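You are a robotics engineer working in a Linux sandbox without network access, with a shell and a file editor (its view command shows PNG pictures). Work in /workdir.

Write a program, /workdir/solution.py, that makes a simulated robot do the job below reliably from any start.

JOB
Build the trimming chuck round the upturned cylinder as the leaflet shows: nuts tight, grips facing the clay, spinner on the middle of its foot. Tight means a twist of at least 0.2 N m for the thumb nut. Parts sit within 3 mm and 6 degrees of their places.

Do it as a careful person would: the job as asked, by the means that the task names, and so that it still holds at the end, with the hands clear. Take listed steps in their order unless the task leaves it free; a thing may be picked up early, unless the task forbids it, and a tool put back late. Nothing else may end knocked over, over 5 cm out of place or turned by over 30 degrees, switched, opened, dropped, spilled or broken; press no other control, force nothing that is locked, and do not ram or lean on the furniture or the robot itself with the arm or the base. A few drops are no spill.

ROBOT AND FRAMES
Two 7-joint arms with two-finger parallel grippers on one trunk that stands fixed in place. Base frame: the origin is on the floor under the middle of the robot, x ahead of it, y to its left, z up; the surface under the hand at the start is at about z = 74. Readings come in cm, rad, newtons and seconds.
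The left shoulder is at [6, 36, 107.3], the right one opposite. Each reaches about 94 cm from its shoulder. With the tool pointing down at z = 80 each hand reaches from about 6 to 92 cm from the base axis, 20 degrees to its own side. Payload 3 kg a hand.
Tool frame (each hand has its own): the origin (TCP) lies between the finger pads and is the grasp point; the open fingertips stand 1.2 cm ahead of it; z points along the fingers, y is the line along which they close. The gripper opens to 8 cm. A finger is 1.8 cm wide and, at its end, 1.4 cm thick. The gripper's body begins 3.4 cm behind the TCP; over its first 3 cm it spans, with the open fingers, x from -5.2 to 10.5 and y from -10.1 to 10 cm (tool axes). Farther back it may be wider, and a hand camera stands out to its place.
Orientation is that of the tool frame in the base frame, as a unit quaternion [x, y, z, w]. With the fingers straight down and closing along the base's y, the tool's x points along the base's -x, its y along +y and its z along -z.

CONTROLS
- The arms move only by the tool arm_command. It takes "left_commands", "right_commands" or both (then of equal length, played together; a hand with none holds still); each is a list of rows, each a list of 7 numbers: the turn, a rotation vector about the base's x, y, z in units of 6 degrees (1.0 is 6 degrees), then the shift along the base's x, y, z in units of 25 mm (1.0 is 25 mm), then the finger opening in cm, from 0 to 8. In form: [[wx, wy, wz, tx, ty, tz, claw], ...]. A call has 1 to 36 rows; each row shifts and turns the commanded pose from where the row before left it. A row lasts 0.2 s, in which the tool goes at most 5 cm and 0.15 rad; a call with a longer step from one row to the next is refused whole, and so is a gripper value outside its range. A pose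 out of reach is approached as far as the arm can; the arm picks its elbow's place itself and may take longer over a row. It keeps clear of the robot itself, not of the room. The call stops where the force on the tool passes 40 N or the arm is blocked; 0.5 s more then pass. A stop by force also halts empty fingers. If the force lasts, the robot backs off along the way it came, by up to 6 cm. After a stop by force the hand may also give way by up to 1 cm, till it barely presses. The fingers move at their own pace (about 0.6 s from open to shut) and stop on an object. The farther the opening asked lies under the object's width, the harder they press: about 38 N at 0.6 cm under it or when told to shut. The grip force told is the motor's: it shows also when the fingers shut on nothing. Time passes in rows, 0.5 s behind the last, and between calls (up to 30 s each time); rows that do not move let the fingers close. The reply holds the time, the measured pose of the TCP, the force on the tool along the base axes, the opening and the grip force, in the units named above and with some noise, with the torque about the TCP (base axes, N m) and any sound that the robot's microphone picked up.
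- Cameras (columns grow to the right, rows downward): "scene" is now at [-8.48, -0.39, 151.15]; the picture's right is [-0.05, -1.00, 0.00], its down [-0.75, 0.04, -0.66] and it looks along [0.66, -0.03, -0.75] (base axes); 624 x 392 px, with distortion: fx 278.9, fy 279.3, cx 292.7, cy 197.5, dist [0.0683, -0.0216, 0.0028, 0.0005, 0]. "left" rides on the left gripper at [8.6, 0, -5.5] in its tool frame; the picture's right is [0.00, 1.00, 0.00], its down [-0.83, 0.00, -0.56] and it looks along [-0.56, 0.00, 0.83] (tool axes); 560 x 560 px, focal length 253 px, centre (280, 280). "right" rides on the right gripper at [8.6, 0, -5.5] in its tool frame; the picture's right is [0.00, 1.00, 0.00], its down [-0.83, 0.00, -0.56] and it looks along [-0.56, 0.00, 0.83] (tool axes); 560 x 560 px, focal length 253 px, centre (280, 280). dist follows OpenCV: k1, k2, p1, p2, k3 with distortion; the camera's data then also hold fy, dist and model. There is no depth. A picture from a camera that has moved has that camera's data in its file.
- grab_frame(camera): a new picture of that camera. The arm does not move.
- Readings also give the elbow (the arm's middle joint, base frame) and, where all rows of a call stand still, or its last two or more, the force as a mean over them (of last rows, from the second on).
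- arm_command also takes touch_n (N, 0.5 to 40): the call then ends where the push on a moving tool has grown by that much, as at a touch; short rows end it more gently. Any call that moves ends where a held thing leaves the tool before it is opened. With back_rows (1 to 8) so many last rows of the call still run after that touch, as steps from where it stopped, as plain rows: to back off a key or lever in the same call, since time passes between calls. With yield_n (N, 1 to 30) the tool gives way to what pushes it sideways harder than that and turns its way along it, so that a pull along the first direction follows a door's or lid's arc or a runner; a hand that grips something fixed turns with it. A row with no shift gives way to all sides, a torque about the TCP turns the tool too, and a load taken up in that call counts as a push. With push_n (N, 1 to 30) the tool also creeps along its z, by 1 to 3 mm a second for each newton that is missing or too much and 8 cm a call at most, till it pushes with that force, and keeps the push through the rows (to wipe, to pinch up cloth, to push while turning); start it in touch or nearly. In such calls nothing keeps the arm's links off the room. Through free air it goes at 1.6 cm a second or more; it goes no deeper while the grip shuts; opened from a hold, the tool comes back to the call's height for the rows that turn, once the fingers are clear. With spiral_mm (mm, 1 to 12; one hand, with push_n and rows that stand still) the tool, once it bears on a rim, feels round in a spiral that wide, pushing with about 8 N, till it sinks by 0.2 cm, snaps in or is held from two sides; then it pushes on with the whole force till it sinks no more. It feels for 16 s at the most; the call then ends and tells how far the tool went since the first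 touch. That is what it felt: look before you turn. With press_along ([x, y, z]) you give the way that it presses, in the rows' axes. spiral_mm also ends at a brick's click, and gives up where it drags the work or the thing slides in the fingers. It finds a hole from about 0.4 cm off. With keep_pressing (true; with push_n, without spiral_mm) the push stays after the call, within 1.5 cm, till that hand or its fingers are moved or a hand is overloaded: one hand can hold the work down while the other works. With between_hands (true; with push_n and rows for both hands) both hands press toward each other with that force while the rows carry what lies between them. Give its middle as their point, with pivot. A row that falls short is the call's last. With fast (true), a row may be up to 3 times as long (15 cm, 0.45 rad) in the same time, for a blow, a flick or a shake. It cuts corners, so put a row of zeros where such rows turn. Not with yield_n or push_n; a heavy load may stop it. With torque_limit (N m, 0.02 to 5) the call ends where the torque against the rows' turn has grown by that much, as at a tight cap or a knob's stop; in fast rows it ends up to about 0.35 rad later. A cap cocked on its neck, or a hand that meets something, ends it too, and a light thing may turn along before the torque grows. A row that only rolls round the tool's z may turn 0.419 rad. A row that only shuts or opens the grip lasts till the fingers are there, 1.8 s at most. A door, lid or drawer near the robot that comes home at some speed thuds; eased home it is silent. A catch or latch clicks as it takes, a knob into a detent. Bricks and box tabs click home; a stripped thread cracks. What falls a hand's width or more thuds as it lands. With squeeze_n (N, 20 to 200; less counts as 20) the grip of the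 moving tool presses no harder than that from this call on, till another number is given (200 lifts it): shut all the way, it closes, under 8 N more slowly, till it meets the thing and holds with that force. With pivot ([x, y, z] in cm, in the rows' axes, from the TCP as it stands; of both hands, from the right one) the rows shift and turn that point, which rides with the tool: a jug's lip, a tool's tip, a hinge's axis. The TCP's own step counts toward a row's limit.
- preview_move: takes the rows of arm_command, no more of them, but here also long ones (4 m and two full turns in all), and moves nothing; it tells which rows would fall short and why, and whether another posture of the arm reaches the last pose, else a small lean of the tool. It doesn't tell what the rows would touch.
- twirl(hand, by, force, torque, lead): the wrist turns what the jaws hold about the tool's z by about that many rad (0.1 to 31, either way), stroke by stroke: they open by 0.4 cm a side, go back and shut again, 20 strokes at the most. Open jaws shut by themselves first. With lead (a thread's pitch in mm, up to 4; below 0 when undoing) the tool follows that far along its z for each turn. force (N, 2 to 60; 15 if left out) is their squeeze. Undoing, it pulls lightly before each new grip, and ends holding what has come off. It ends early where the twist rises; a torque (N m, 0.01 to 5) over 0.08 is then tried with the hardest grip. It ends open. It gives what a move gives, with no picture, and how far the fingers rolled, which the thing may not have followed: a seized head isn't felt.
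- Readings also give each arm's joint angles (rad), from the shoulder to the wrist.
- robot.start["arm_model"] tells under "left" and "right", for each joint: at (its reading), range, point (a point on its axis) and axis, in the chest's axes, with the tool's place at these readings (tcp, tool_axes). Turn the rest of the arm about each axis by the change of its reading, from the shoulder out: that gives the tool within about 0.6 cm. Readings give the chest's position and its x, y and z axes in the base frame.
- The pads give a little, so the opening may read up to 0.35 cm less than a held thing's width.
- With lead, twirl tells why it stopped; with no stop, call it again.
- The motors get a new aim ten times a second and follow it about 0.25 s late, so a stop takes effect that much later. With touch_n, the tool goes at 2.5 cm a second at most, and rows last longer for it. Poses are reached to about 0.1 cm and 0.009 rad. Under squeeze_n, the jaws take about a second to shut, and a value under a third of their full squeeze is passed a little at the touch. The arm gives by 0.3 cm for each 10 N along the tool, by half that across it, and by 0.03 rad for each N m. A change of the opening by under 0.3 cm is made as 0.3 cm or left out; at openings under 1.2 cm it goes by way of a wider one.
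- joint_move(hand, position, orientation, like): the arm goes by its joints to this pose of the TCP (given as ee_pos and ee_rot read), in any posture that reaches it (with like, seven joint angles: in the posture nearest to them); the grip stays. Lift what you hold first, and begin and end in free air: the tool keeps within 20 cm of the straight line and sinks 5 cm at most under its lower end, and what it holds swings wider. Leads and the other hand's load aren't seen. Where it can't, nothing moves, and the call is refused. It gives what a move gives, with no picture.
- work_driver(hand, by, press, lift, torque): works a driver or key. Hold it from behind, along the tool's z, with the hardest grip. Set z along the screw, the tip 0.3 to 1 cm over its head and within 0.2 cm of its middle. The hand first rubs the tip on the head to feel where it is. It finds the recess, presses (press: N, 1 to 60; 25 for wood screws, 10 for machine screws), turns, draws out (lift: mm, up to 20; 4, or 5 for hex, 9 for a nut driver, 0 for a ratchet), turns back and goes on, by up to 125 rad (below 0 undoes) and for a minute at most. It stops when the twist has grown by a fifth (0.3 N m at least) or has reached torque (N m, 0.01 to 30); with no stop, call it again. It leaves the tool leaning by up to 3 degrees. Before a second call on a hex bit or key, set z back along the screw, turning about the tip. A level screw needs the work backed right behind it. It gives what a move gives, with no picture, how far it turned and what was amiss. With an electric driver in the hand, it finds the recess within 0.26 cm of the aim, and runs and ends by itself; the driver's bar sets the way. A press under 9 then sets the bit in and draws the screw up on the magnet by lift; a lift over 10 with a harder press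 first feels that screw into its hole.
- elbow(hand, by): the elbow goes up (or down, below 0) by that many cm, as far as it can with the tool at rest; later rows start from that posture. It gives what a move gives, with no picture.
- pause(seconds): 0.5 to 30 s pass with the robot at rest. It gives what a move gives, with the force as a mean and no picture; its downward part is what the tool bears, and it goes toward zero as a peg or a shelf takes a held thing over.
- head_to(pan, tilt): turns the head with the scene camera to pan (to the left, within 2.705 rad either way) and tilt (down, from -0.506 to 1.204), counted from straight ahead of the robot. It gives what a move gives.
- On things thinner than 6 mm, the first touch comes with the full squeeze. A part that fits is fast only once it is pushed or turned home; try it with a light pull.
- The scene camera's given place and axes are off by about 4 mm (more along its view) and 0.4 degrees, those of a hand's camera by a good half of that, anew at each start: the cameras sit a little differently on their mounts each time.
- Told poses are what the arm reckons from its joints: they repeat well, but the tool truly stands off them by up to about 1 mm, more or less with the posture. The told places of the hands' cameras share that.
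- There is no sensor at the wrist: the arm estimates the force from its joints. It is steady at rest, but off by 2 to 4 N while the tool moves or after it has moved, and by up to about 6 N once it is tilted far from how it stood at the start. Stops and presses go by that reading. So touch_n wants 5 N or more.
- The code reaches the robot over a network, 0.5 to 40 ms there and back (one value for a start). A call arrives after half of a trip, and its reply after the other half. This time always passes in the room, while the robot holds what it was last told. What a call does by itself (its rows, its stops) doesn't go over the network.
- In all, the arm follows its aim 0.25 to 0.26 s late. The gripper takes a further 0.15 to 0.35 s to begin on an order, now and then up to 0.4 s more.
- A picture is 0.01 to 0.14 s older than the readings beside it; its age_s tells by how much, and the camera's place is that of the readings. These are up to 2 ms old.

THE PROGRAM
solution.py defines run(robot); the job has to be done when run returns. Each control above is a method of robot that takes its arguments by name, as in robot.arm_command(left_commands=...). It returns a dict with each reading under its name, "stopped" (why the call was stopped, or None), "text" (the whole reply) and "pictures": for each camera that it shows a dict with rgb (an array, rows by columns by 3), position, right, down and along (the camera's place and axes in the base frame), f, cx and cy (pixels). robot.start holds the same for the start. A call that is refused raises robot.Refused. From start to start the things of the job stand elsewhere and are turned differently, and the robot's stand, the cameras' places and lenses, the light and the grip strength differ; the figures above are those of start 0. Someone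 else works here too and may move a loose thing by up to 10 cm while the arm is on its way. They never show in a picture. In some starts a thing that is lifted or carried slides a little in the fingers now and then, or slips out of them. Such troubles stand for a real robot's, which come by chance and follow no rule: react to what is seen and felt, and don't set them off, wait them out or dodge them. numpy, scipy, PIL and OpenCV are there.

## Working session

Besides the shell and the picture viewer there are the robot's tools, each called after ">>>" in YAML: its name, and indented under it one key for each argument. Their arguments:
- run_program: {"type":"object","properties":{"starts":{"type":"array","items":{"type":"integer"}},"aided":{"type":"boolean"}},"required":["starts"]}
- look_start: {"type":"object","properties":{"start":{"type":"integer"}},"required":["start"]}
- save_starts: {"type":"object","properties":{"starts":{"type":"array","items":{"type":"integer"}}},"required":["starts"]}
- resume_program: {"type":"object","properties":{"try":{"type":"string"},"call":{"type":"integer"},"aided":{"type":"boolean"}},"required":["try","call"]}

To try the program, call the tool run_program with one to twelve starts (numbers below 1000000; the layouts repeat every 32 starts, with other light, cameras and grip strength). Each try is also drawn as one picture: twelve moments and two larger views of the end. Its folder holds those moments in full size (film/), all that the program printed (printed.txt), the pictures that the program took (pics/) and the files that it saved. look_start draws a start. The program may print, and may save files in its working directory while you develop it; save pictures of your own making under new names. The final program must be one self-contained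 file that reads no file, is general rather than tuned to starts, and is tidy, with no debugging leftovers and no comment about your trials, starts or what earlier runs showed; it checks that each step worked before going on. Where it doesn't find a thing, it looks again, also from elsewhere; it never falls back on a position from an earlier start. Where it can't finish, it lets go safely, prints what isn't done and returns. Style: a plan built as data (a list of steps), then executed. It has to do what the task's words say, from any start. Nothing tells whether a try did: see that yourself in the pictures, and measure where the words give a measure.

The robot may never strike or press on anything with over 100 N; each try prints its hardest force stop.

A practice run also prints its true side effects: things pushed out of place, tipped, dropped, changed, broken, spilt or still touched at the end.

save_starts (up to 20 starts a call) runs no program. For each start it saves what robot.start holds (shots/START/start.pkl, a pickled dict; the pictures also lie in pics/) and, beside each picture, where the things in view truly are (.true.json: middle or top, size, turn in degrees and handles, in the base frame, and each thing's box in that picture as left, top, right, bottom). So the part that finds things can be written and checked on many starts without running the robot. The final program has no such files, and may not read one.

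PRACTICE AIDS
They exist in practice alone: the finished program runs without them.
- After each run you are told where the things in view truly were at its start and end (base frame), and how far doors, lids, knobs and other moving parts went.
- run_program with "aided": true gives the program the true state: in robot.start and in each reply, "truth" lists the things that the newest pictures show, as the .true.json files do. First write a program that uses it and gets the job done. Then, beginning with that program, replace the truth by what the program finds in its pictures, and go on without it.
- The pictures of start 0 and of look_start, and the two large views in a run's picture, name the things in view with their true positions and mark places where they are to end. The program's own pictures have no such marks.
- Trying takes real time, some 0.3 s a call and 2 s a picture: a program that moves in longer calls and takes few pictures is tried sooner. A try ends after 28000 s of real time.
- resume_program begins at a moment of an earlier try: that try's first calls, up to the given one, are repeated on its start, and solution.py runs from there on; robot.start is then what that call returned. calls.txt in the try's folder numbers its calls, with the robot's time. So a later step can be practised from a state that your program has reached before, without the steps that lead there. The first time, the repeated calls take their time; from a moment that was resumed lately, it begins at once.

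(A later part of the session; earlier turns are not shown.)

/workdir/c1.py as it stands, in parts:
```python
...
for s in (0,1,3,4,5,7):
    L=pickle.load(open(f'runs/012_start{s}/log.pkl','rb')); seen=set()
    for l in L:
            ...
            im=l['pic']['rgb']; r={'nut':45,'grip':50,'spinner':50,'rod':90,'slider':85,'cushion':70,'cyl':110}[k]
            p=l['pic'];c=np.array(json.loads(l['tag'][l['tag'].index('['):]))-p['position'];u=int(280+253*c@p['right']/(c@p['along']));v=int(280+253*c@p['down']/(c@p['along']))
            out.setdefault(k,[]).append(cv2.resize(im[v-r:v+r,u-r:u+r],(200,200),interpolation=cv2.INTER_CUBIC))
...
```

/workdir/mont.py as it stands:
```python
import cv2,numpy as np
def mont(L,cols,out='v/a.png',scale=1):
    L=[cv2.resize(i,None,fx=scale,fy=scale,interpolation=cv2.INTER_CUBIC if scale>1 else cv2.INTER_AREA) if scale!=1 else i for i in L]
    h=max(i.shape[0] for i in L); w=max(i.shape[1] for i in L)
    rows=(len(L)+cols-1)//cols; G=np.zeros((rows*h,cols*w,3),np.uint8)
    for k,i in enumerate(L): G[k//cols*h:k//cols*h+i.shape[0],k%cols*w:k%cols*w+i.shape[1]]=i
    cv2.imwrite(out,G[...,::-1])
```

View /workdir/v/a.png

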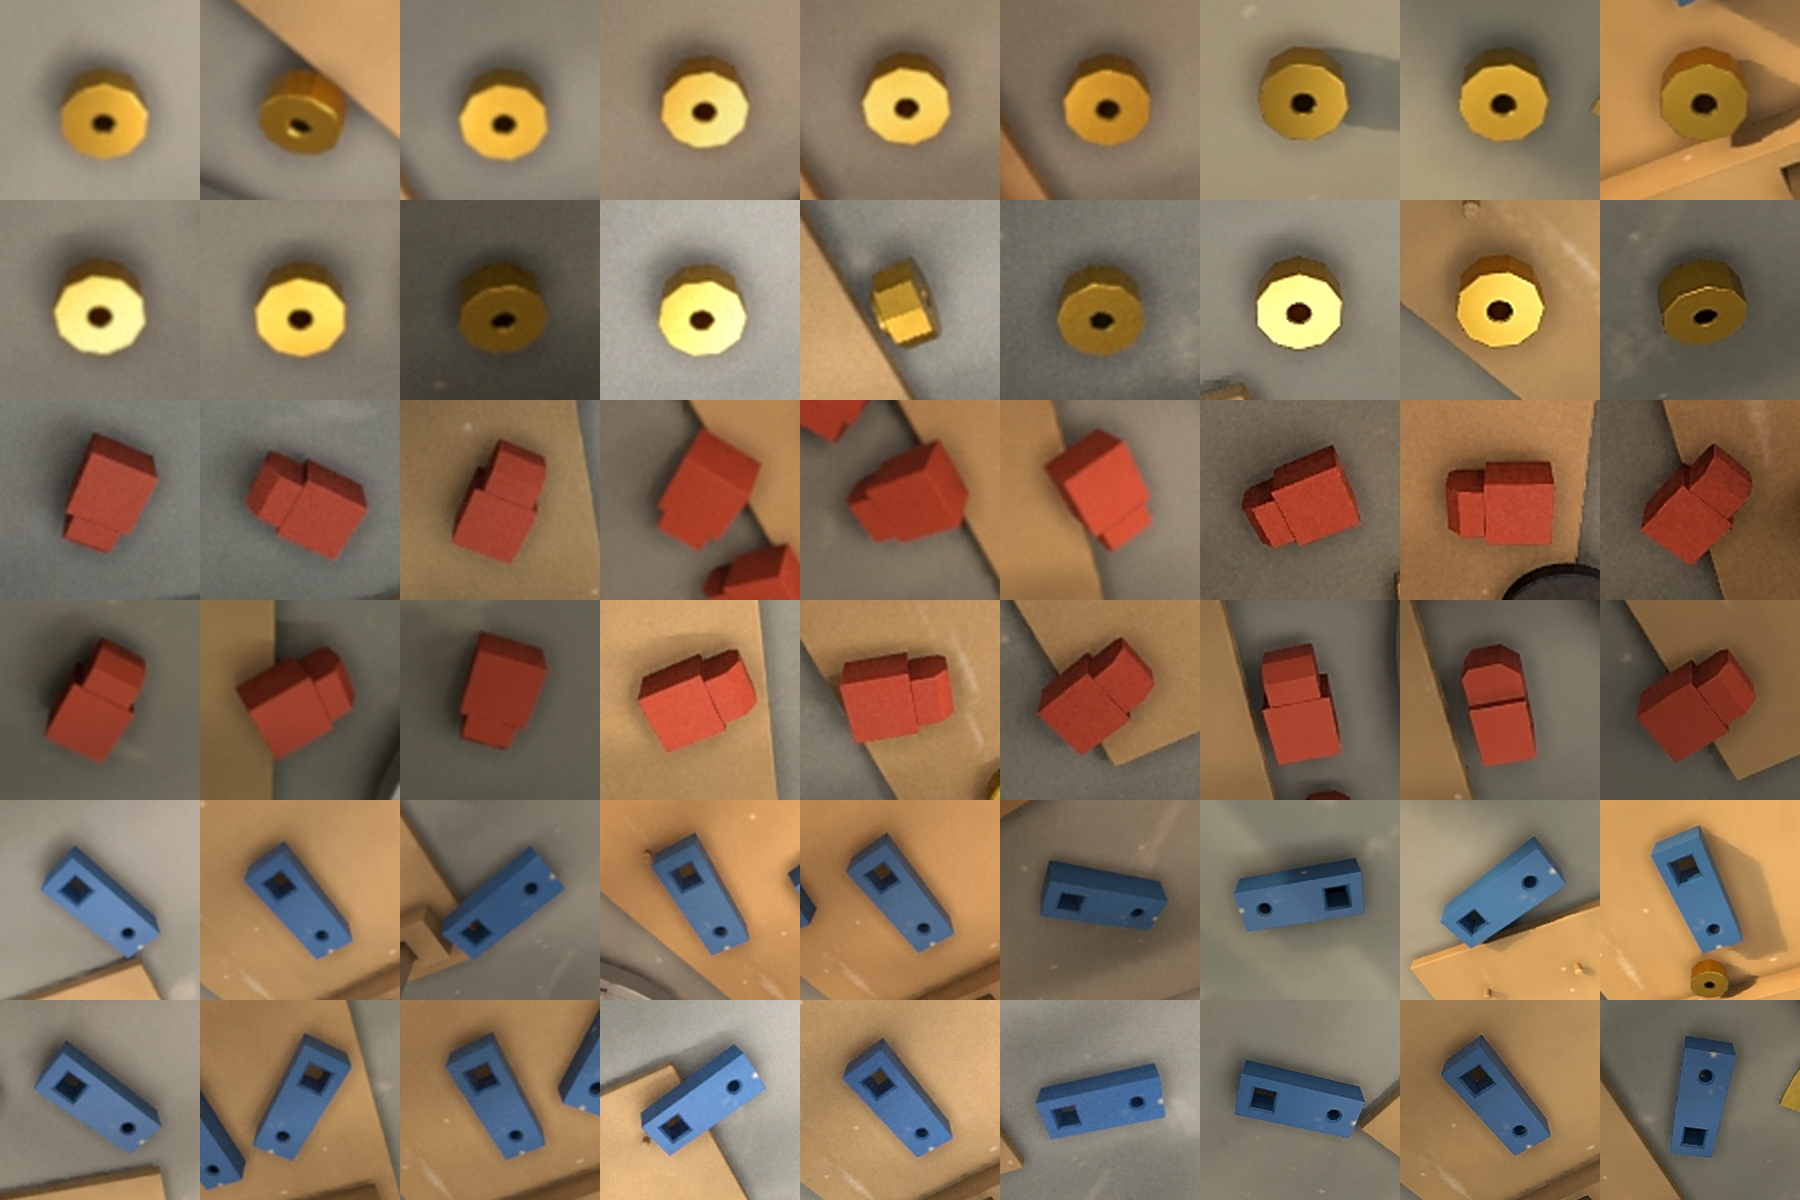

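View /workdir/v/b.png

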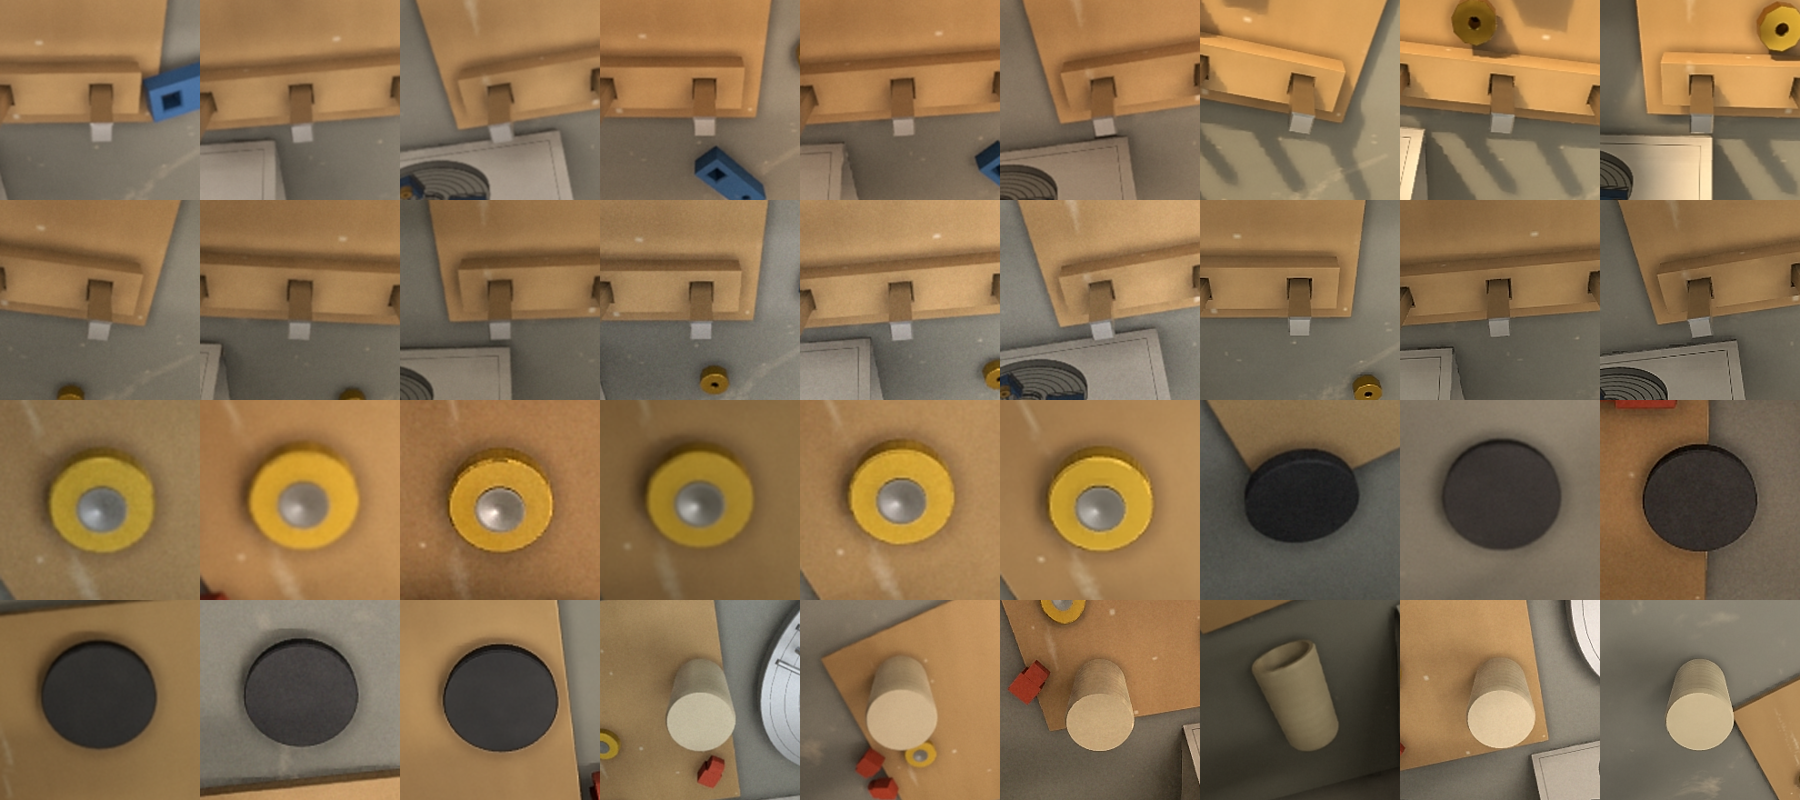

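```bash
cd /workdir && python -c "import matplotlib; print(matplotlib.__version__)"; python -c "import numpy,scipy,cv2,sys; print(numpy.__version__,scipy.__version__,cv2.__version__,sys.version)"; cat > c2.py <<'E'
import pickle,json,sys,collections
from mont import *
def proj(p,X):
    c=np.asarray(X)-p['position']; z=c@p['along']; return np.stack([279.5+253*(c@p['right'])/z,279.5+253*(c@p['down'])/z],-1),z
D=collections.defaultdict(list)
for s in (0,1,3,4,5,7):
    L=pickle.load(open(f'runs/012_start{s}/log.pkl','rb'))
    T={(t['name'],tuple(t['centre'])):t for l in L for t in l['truth']}
    for h in('left','right'):
        W=[]
        for l in L:
            if l['cam']==h and l['tag']=='survey':
                f=np.log(cv2.blur(l['pic']['rgb'],(3,3))[:330:4,::4].reshape(-1,3)+4.); ch=f[:,[0,2]]-f[:,[1]]; W.append(np.median(ch,0))
        w=np.median(W,0); print(s,h,np.round(W,2).tolist())
        for l in L:
            if l['cam']!=h: continue
            f=np.log(cv2.blur(l['pic']['rgb'],(3,3))+4.); ch=f[...,[0,2]]-f[...,[1]]-w; lum=f[...,1]-np.median(f[:330,:,1])
            def add(k,X):
                uv,z=proj(l['pic'],X); uv=uv.round().astype(int); ok=(z>5)&(uv>3).all(1)&(uv[:,0]<556)&(uv[:,1]<330); uv=uv[ok]
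                D[k].append(np.c_[ch[uv[:,1],uv[:,0]],lum[uv[:,1],uv[:,0]]])
            rng=np.random.default_rng(0)
            for t in T.values():
                k=[n for n in('board','slider','nut','grip','spinner','cushion','cyl','plate') if n in t['name']]
                if not k: continue
                k=k[0]; a=rng.uniform(0,6.28,25); r={'slider':.7,'nut':.85,'grip':.6,'spinner':1.4,'cushion':2,'cyl':1.8,'plate':8.2}.get(k,8)
                add(k,np.array(t['centre'])+np.c_[r*np.cos(a),r*np.sin(a),0*a+(.5 if k!='cyl' else rng.uniform(-2,3,25))])
            add('table',np.c_[rng.uniform(30,50,60),rng.uniform(-40,60,60),np.full(60,74)])
im=np.full((1000,1400,3),255,np.uint8)
col=dict(table=(128,128,128),board=(255,140,0),slider=(0,0,255),nut=(0,160,0),grip=(255,0,0),spinner=(220,220,0),cushion=(0,0,0),cyl=(200,0,200),plate=(0,200,200))
for k in ['table','board','plate','slider','grip','spinner','nut','cushion','cyl']:
    v=np.concatenate(D[k]); print(k,len(v),np.round(np.percentile(v,[5,25,50,75,95],axis=0).T,2).tolist())
    for a,b,c in v[::max(1,len(v)//1500)]: cv2.circle(im,(int(500+a*600),int(300-b*400)),1,col[k],-1)
for x in np.arange(-.8,1.5,.2): cv2.line(im,(int(500+x*600),0),(int(500+x*600),1000),(220,220,220)); cv2.putText(im,f'{x:.1f}',(int(500+x*600),990),0,.5,(0,0,0))
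for y in np.arange(-1.6,.8,.2): cv2.line(im,(0,int(300-y*400)),(1400,int(300-y*400)),(220,220,220)); cv2.putText(im,f'{y:.1f}',(0,int(300-y*400)),0,.5,(0,0,0))
mont([im],1)
E
python c2.py
```

```text
2.3.5 1.16.1 4.12.0 3.13.15 (main, Aug  5 2026, 12:25:43) [GCC 15.3.0]
0 left [[0.06, -0.1], [0.06, -0.1], [0.08, -0.13], [0.07, -0.12]]
0 right [[0.0, -0.07], [-0.01, -0.06], [0.0, -0.07], [0.01, -0.08]]
1 left [[0.12, -0.17], [0.12, -0.16], [0.14, -0.2], [0.13, -0.18]]
1 right [[0.09, -0.16], [0.09, -0.15], [0.1, -0.16], [0.11, -0.17]]
3 left [[0.08, -0.19], [0.07, -0.18], [0.09, -0.21], [0.07, -0.18]]
3 right [[0.12, -0.18], [0.12, -0.19], [0.12, -0.2], [0.13, -0.18]]
4 left [[0.06, -0.13], [0.07, -0.12], [0.08, -0.15], [0.07, -0.14]]
4 right [[0.05, -0.16], [0.04, -0.15], [0.05, -0.17], [0.06, -0.17]]
5 left [[0.03, -0.07], [0.03, -0.07], [0.06, -0.1], [0.04, -0.08]]
5 right [[0.06, -0.12], [0.05, -0.11], [0.07, -0.13], [0.07, -0.14]]
7 left [[0.04, -0.13], [0.04, -0.12], [0.06, -0.15], [0.05, -0.14]]
7 right [[0.05, -0.13], [0.04, -0.12], [0.05, -0.13], [0.06, -0.14]]
table 1279 [[-0.03, -0.01, -0.01, -0.0, 0.01], [-0.03, -0.0, 0.01, 0.02, 0.03], [-0.16, -0.05, 0.02, 0.09, 0.18]]Traceback (most recent call last):
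  File "<string>", line 1, in <module>
    import matplotlib; print(matplotlib.__version__)
    ^^^^^^^^^^^^^^^^^
ModuleNotFoundError: No module named 'matplotlib'
Traceback (most recent call last):
  File "/workdir/c2.py", line 31, in <module>
    v=np.concatenate(D[k]); print(k,len(v),np.round(np.percentile(v,[5,25,50,75,95],axis=0).T,2).tolist())
ValueError: need at least one array to concatenate
```

View /workdir/v/a.png

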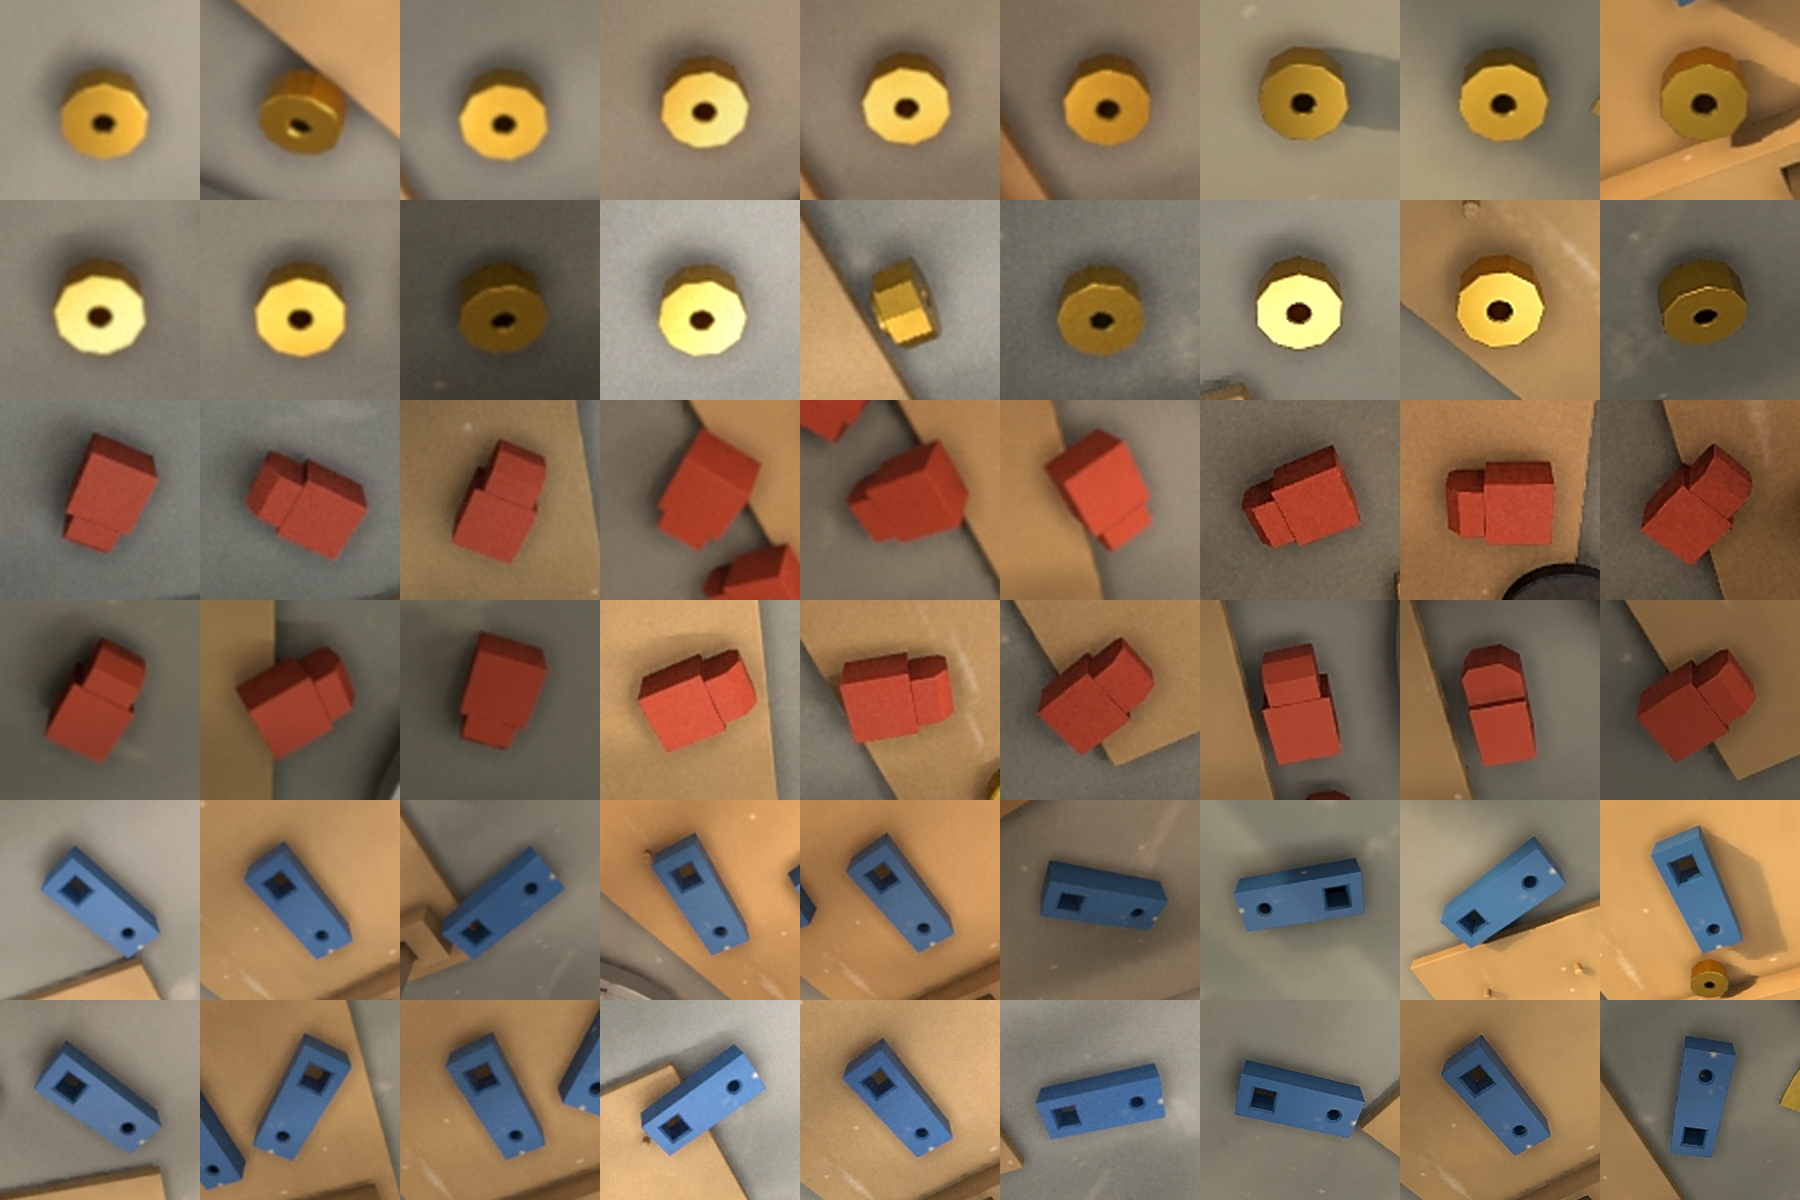

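```bash
cd /workdir && python - <<'E'
s=open('c2.py').read()
s=s.replace("            add('table'","            rods=[t['centre'] for t in T.values() if 'rod' in t['name']]; b=np.mean(rods,0)-[10,0,3]\n            for o in(0,-53): add('board',b+np.c_[rng.uniform(-12,-5,15),rng.uniform(-9,9,15)+o,np.zeros(15)])\n            add('table'").replace("; print(s,h,np.round(W,2).tolist())","")
open('c2.py','w').write(s)
E
python c2.py
```

```text
table 1375 [[-0.02, -0.01, -0.01, -0.0, 0.01], [-0.03, -0.0, 0.01, 0.02, 0.03], [-0.2, -0.05, 0.02, 0.09, 0.2]]
board 2060 [[0.06, 0.17, 0.19, 0.2, 0.23], [-0.33, -0.31, -0.29, -0.26, -0.09], [-0.54, -0.05, 0.08, 0.17, 0.31]]
plate 1973 [[-0.05, -0.03, -0.02, -0.01, 0.0], [0.03, 0.05, 0.07, 0.08, 0.1], [-0.33, -0.12, 0.04, 0.31, 0.51]]
slider 3821 [[-0.52, -0.47, -0.42, -0.37, -0.33], [0.38, 0.41, 0.42, 0.44, 0.46], [-0.43, -0.28, -0.21, -0.13, -0.05]]
grip 4335 [[0.75, 0.8, 0.84, 0.87, 0.91], [-0.31, -0.26, -0.22, -0.19, -0.14], [-0.93, -0.73, -0.58, -0.43, -0.28]]
spinner 1766 [[0.14, 0.16, 0.18, 0.19, 0.21], [-1.09, -1.0, -0.84, -0.6, -0.45], [-0.04, 0.09, 0.26, 0.4, 0.55]]
nut 3541 [[-0.05, 0.12, 0.2, 0.24, 0.28], [-1.14, -0.99, -0.88, -0.66, -0.25], [-0.54, -0.24, 0.05, 0.34, 0.57]]
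cushion 1414 [[-0.03, -0.01, -0.01, 0.0, 0.02], [0.05, 0.08, 0.09, 0.1, 0.12], [-1.14, -0.97, -0.79, -0.58, -0.45]]
cyl 1033 [[0.04, 0.05, 0.07, 0.1, 0.18], [-0.23, -0.16, -0.13, -0.09, -0.08], [-0.38, -0.18, 0.14, 0.37, 0.51]]
```

View /workdir/v/a.png

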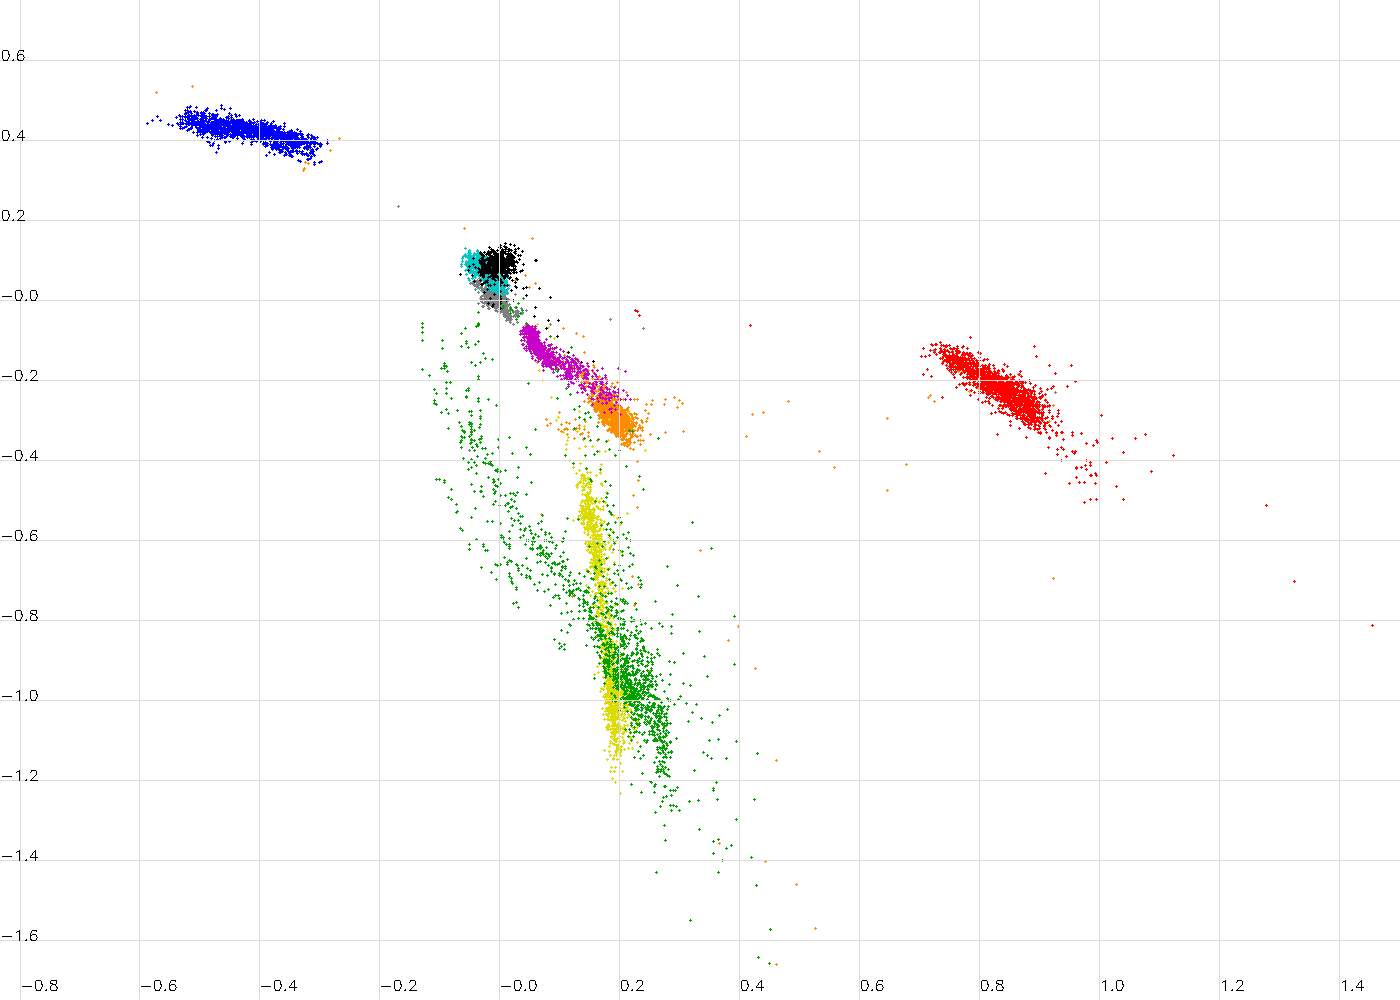

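```bash
cd /workdir
cat > c3.py <<'E'
import pickle,json,sys,collections
from mont import *
def proj(p,X):
    c=np.asarray(X)-p['position']; z=c@p['along']; return np.stack([279.5+253*(c@p['right'])/z,279.5+253*(c@p['down'])/z],-1),z
out=[]
for s in (0,3,4,7):
    L=pickle.load(open(f'runs/012_start{s}/log.pkl','rb'))
    t=[t for l in L for t in l['truth'] if 'plate' in t['name']][0]
    V=[l for l in L if l['tag']=='plate']
    for l,k in (V[0],1),(V[1],2),(V[4],0),(V[7],1):
        a=np.radians(t['yaw']+90+120*k);x,y=np.meshgrid(np.arange(2,12.5,0.024),np.arange(-4,4,0.024))
        X=np.stack([t['centre'][0]+x*np.cos(a)+y*np.sin(a),t['centre'][1]+x*np.sin(a)-y*np.cos(a),76.2+0*x],-1)
        uv=proj(l['pic'],X)[0].astype(np.float32);out.append(cv2.remap(l['pic']['rgb'],uv[...,0],uv[...,1],cv2.INTER_CUBIC))
mont(out,4)
E
python c3.py
```

```text
(no output)
```

View /workdir/v/a.png

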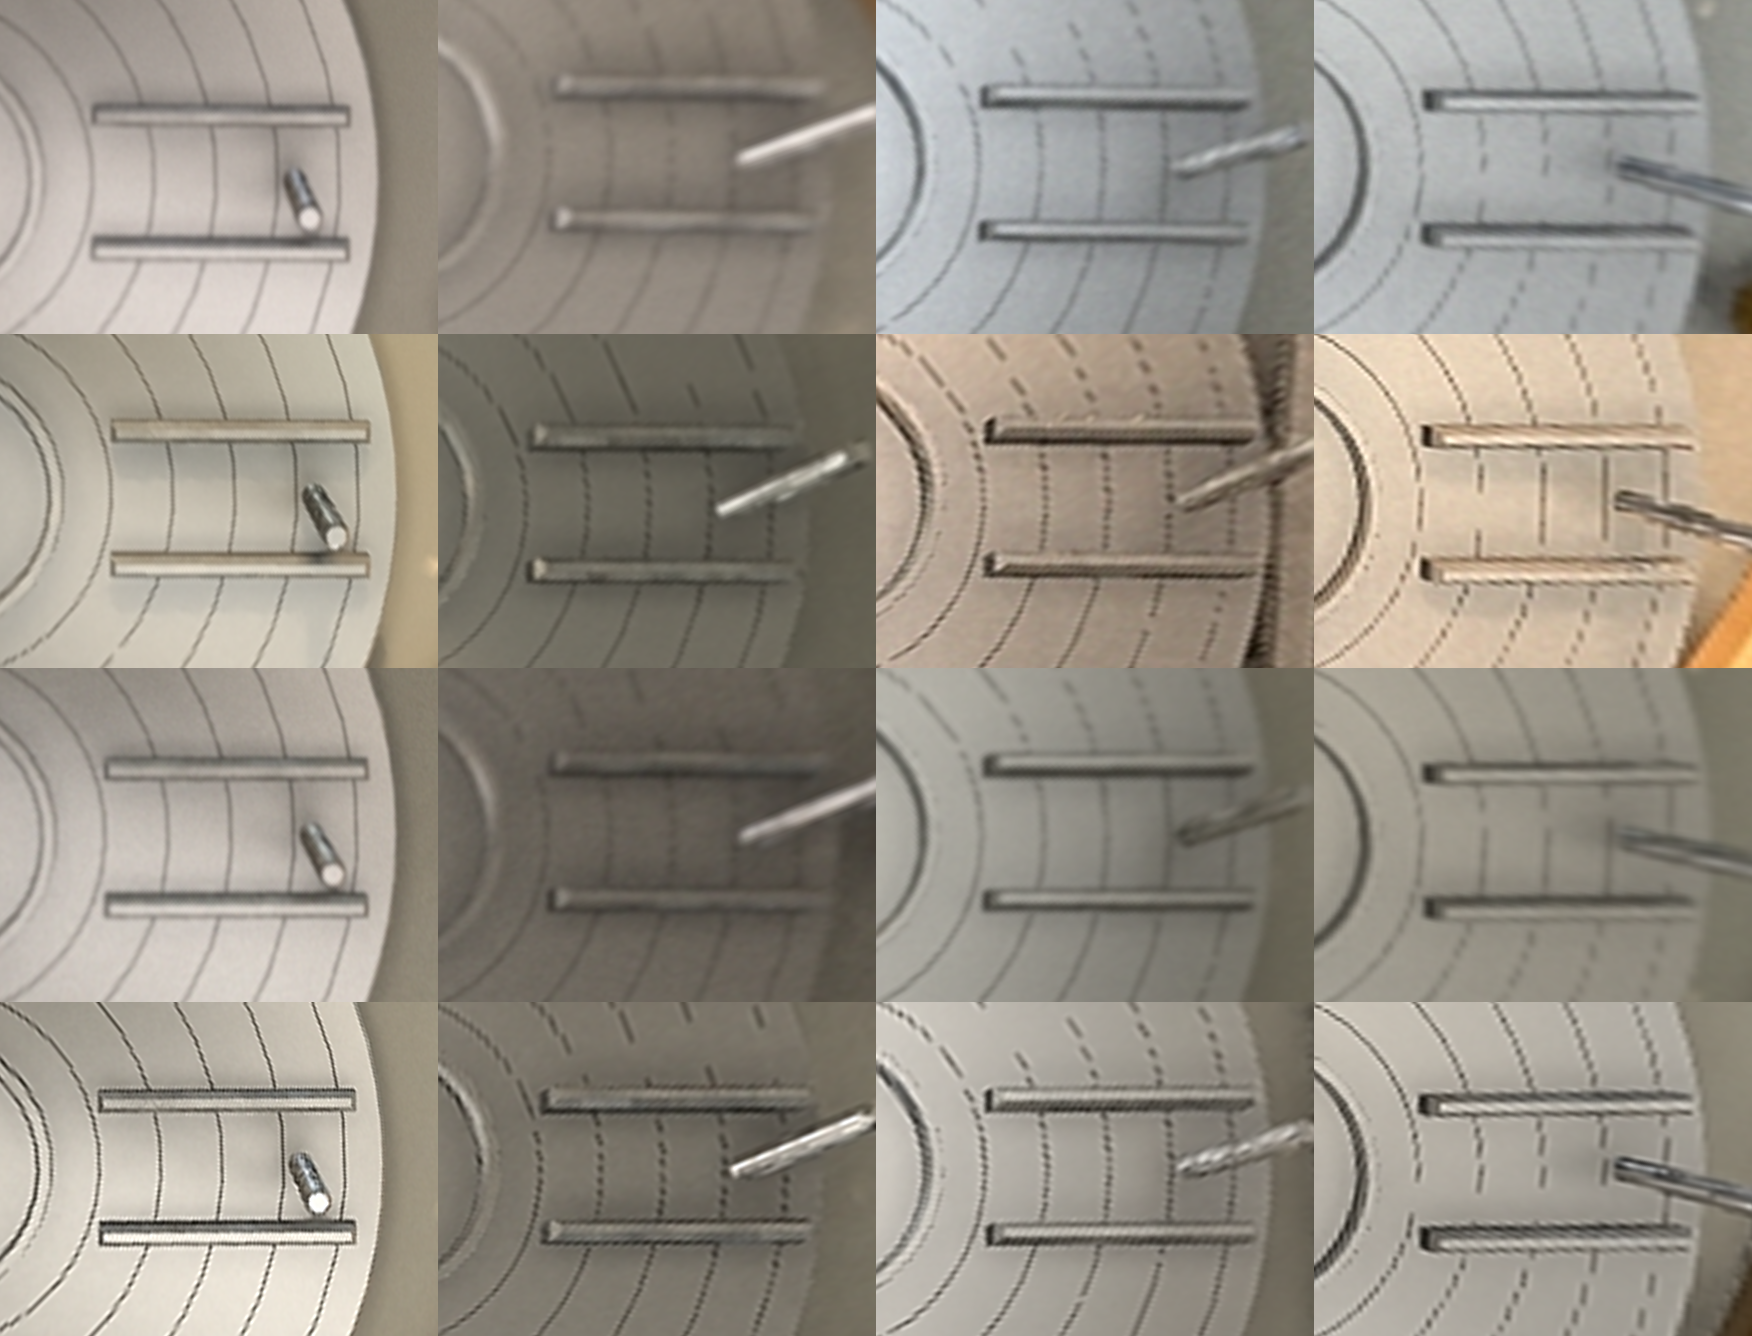

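```bash
cd /workdir && mkdir -p src && python - <<'E'
import pickle,numpy as np,glob
from scipy.spatial.transform import Rotation as Rot
for h in('left','right'):
  M=[];P=[]
  for f in glob.glob('runs/012_*/log.pkl'):
    L=pickle.load(open(f,'rb'))
    for l in L:
        if l['cam']!=h: continue
        p=l['pic'];R=Rot.from_quat(l['read'][h+'_ee_rot']).as_matrix()
        M.append(R.T@np.array([p['right'],p['down'],p['along']]).T);P.append(R.T@(p['position']-l['read'][h+'_ee_pos']))
  print(np.round(np.median(M,0),4),np.median(P,0),np.std(P,0),np.degrees(np.std(M,0)).max(),p['f'],p['position'],p['right'])
for f in sorted(glob.glob('runs/012_*/log.pkl')):
    L=pickle.load(open(f,'rb'))
    print(f,len({(t['name'],tuple(t['centre'])) for l in L for t in l['truth']}))
for r in range(7,12):
    L=pickle.load(open(f'runs/{r:03d}_start2/log.pkl','rb')); print(r,[(l['tag'],l['cam'][0]) for l in L])
E
```

```text
[[ 2.000e-04 -8.267e-01 -5.627e-01]
 [ 1.000e+00 -0.000e+00  3.000e-04]
 [-2.000e-04 -5.627e-01  8.267e-01]] [ 8.57118130e+00 -5.41730751e-04 -5.45078188e+00] [0.02607179 0.0210942  0.02258633] 0.06489586678176949 252.8 [77.67 32.79 88.67] [-0.5161  0.8559 -0.0345]
[[ 2.000e-04 -8.266e-01 -5.629e-01]
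 [ 1.000e+00  2.000e-04  1.000e-04]
 [-0.000e+00 -5.629e-01  8.265e-01]] [ 8.59961575  0.03899655 -5.4781428 ] [0.04422025 0.06432234 0.01715342] 0.07605148970782533 252.8 [ 68.38 -37.34  92.36] [-5.474e-01  8.369e-01  2.000e-04]
runs/012_start0/log.pkl 16
runs/012_start1/log.pkl 16
runs/012_start3/log.pkl 16
runs/012_start4/log.pkl 16
runs/012_start5/log.pkl 16
runs/012_start7/log.pkl 16
7 [('held', 'l'), ('t_slider', 'l'), ('t_slider', 'l'), ('t_slider', 'l'), ('t_slider', 'l'), ('t_slider', 'l'), ('held', 'l'), ('t_nut', 'l'), ('t_nut', 'l'), ('t_nut', 'l'), ('t_nut', 'l'), ('t_nut', 'l')]
8 [('held', 'l'), ('t_nut', 'l'), ('t_nut', 'l'), ('t_nut', 'l'), ('t_nut', 'l'), ('t_nut', 'l')]
9 [('t_nut', 'l'), ('t_nut', 'l'), ('held', 'l'), ('t_rod', 'l'), ('t_rod', 'l'), ('t_rod', 'l'), ('t_rod', 'l'), ('t_rod', 'l'), ('held', 'r'), ('t_cushion', 'r'), ('t_cushion', 'r'), ('t_cushion', 'r'), ('t_cushion', 'r'), ('held', 'r'), ('t_cyl', 'r'), ('t_cyl', 'r'), ('t_cyl', 'r'), ('t_cyl', 'r')]
10 [('t_cushion', 'r'), ('t_cushion', 'r'), ('t_cushion', 'r'), ('t_cushion', 'r'), ('held', 'r'), ('t_cyl', 'r'), ('t_cyl', 'r'), ('t_cyl', 'r'), ('t_cyl', 'r'), ('held', 'r'), ('side', 'l'), ('under', 'l'), ('side', 'l'), ('t_grip', 'r'), ('t_grip', 'r')]
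11 [('t_grip', 'r'), ('t_grip', 'r'), ('t_grip', 'r'), ('held', 'r'), ('t_spin', 'r'), ('t_spin', 'r'), ('t_', 'r')]
```

```bash
cd /workdir && python - <<'E'
import pickle,numpy as np,glob
from scipy.spatial.transform import Rotation as Rot
from mont import *
for h in('left','right'):
  M=[];P=[]
  for s in range(16):
        d=pickle.load(open(f'shots/{s}/start.pkl','rb'))
        p=d['pictures'][h];R=Rot.from_quat(d[h+'_ee_rot']).as_matrix()
        M.append(R.T@np.array([p['right'],p['down'],p['along']]).T);P.append(R.T@(p['position']-d[h+'_ee_pos']))
  print(np.round(np.mean(M,0),4),np.mean(P,0),np.std(P,0))
ims=[]
for r in range(7,12):
    L=pickle.load(open(f'runs/{r:03d}_start2/log.pkl','rb')); ims+=[l['pic']['rgb'] for l in L if l['tag'] in('held','side','under')]
mont(ims,4,scale=.85)
E
```

```text
[[-4.000e-04 -8.268e-01 -5.625e-01]
 [ 1.000e+00 -3.000e-04 -2.000e-04]
 [-0.000e+00 -5.625e-01  8.268e-01]] [ 8.56494643 -0.00990942 -5.44731546] [0.01853709 0.01991219 0.01444182]
[[-8.000e-04 -8.267e-01 -5.626e-01]
 [ 1.000e+00 -7.000e-04 -5.000e-04]
 [-0.000e+00 -5.626e-01  8.267e-01]] [ 8.55628893e+00  1.78059832e-03 -5.47705065e+00] [0.05884643 0.0608844  0.01251566]
```

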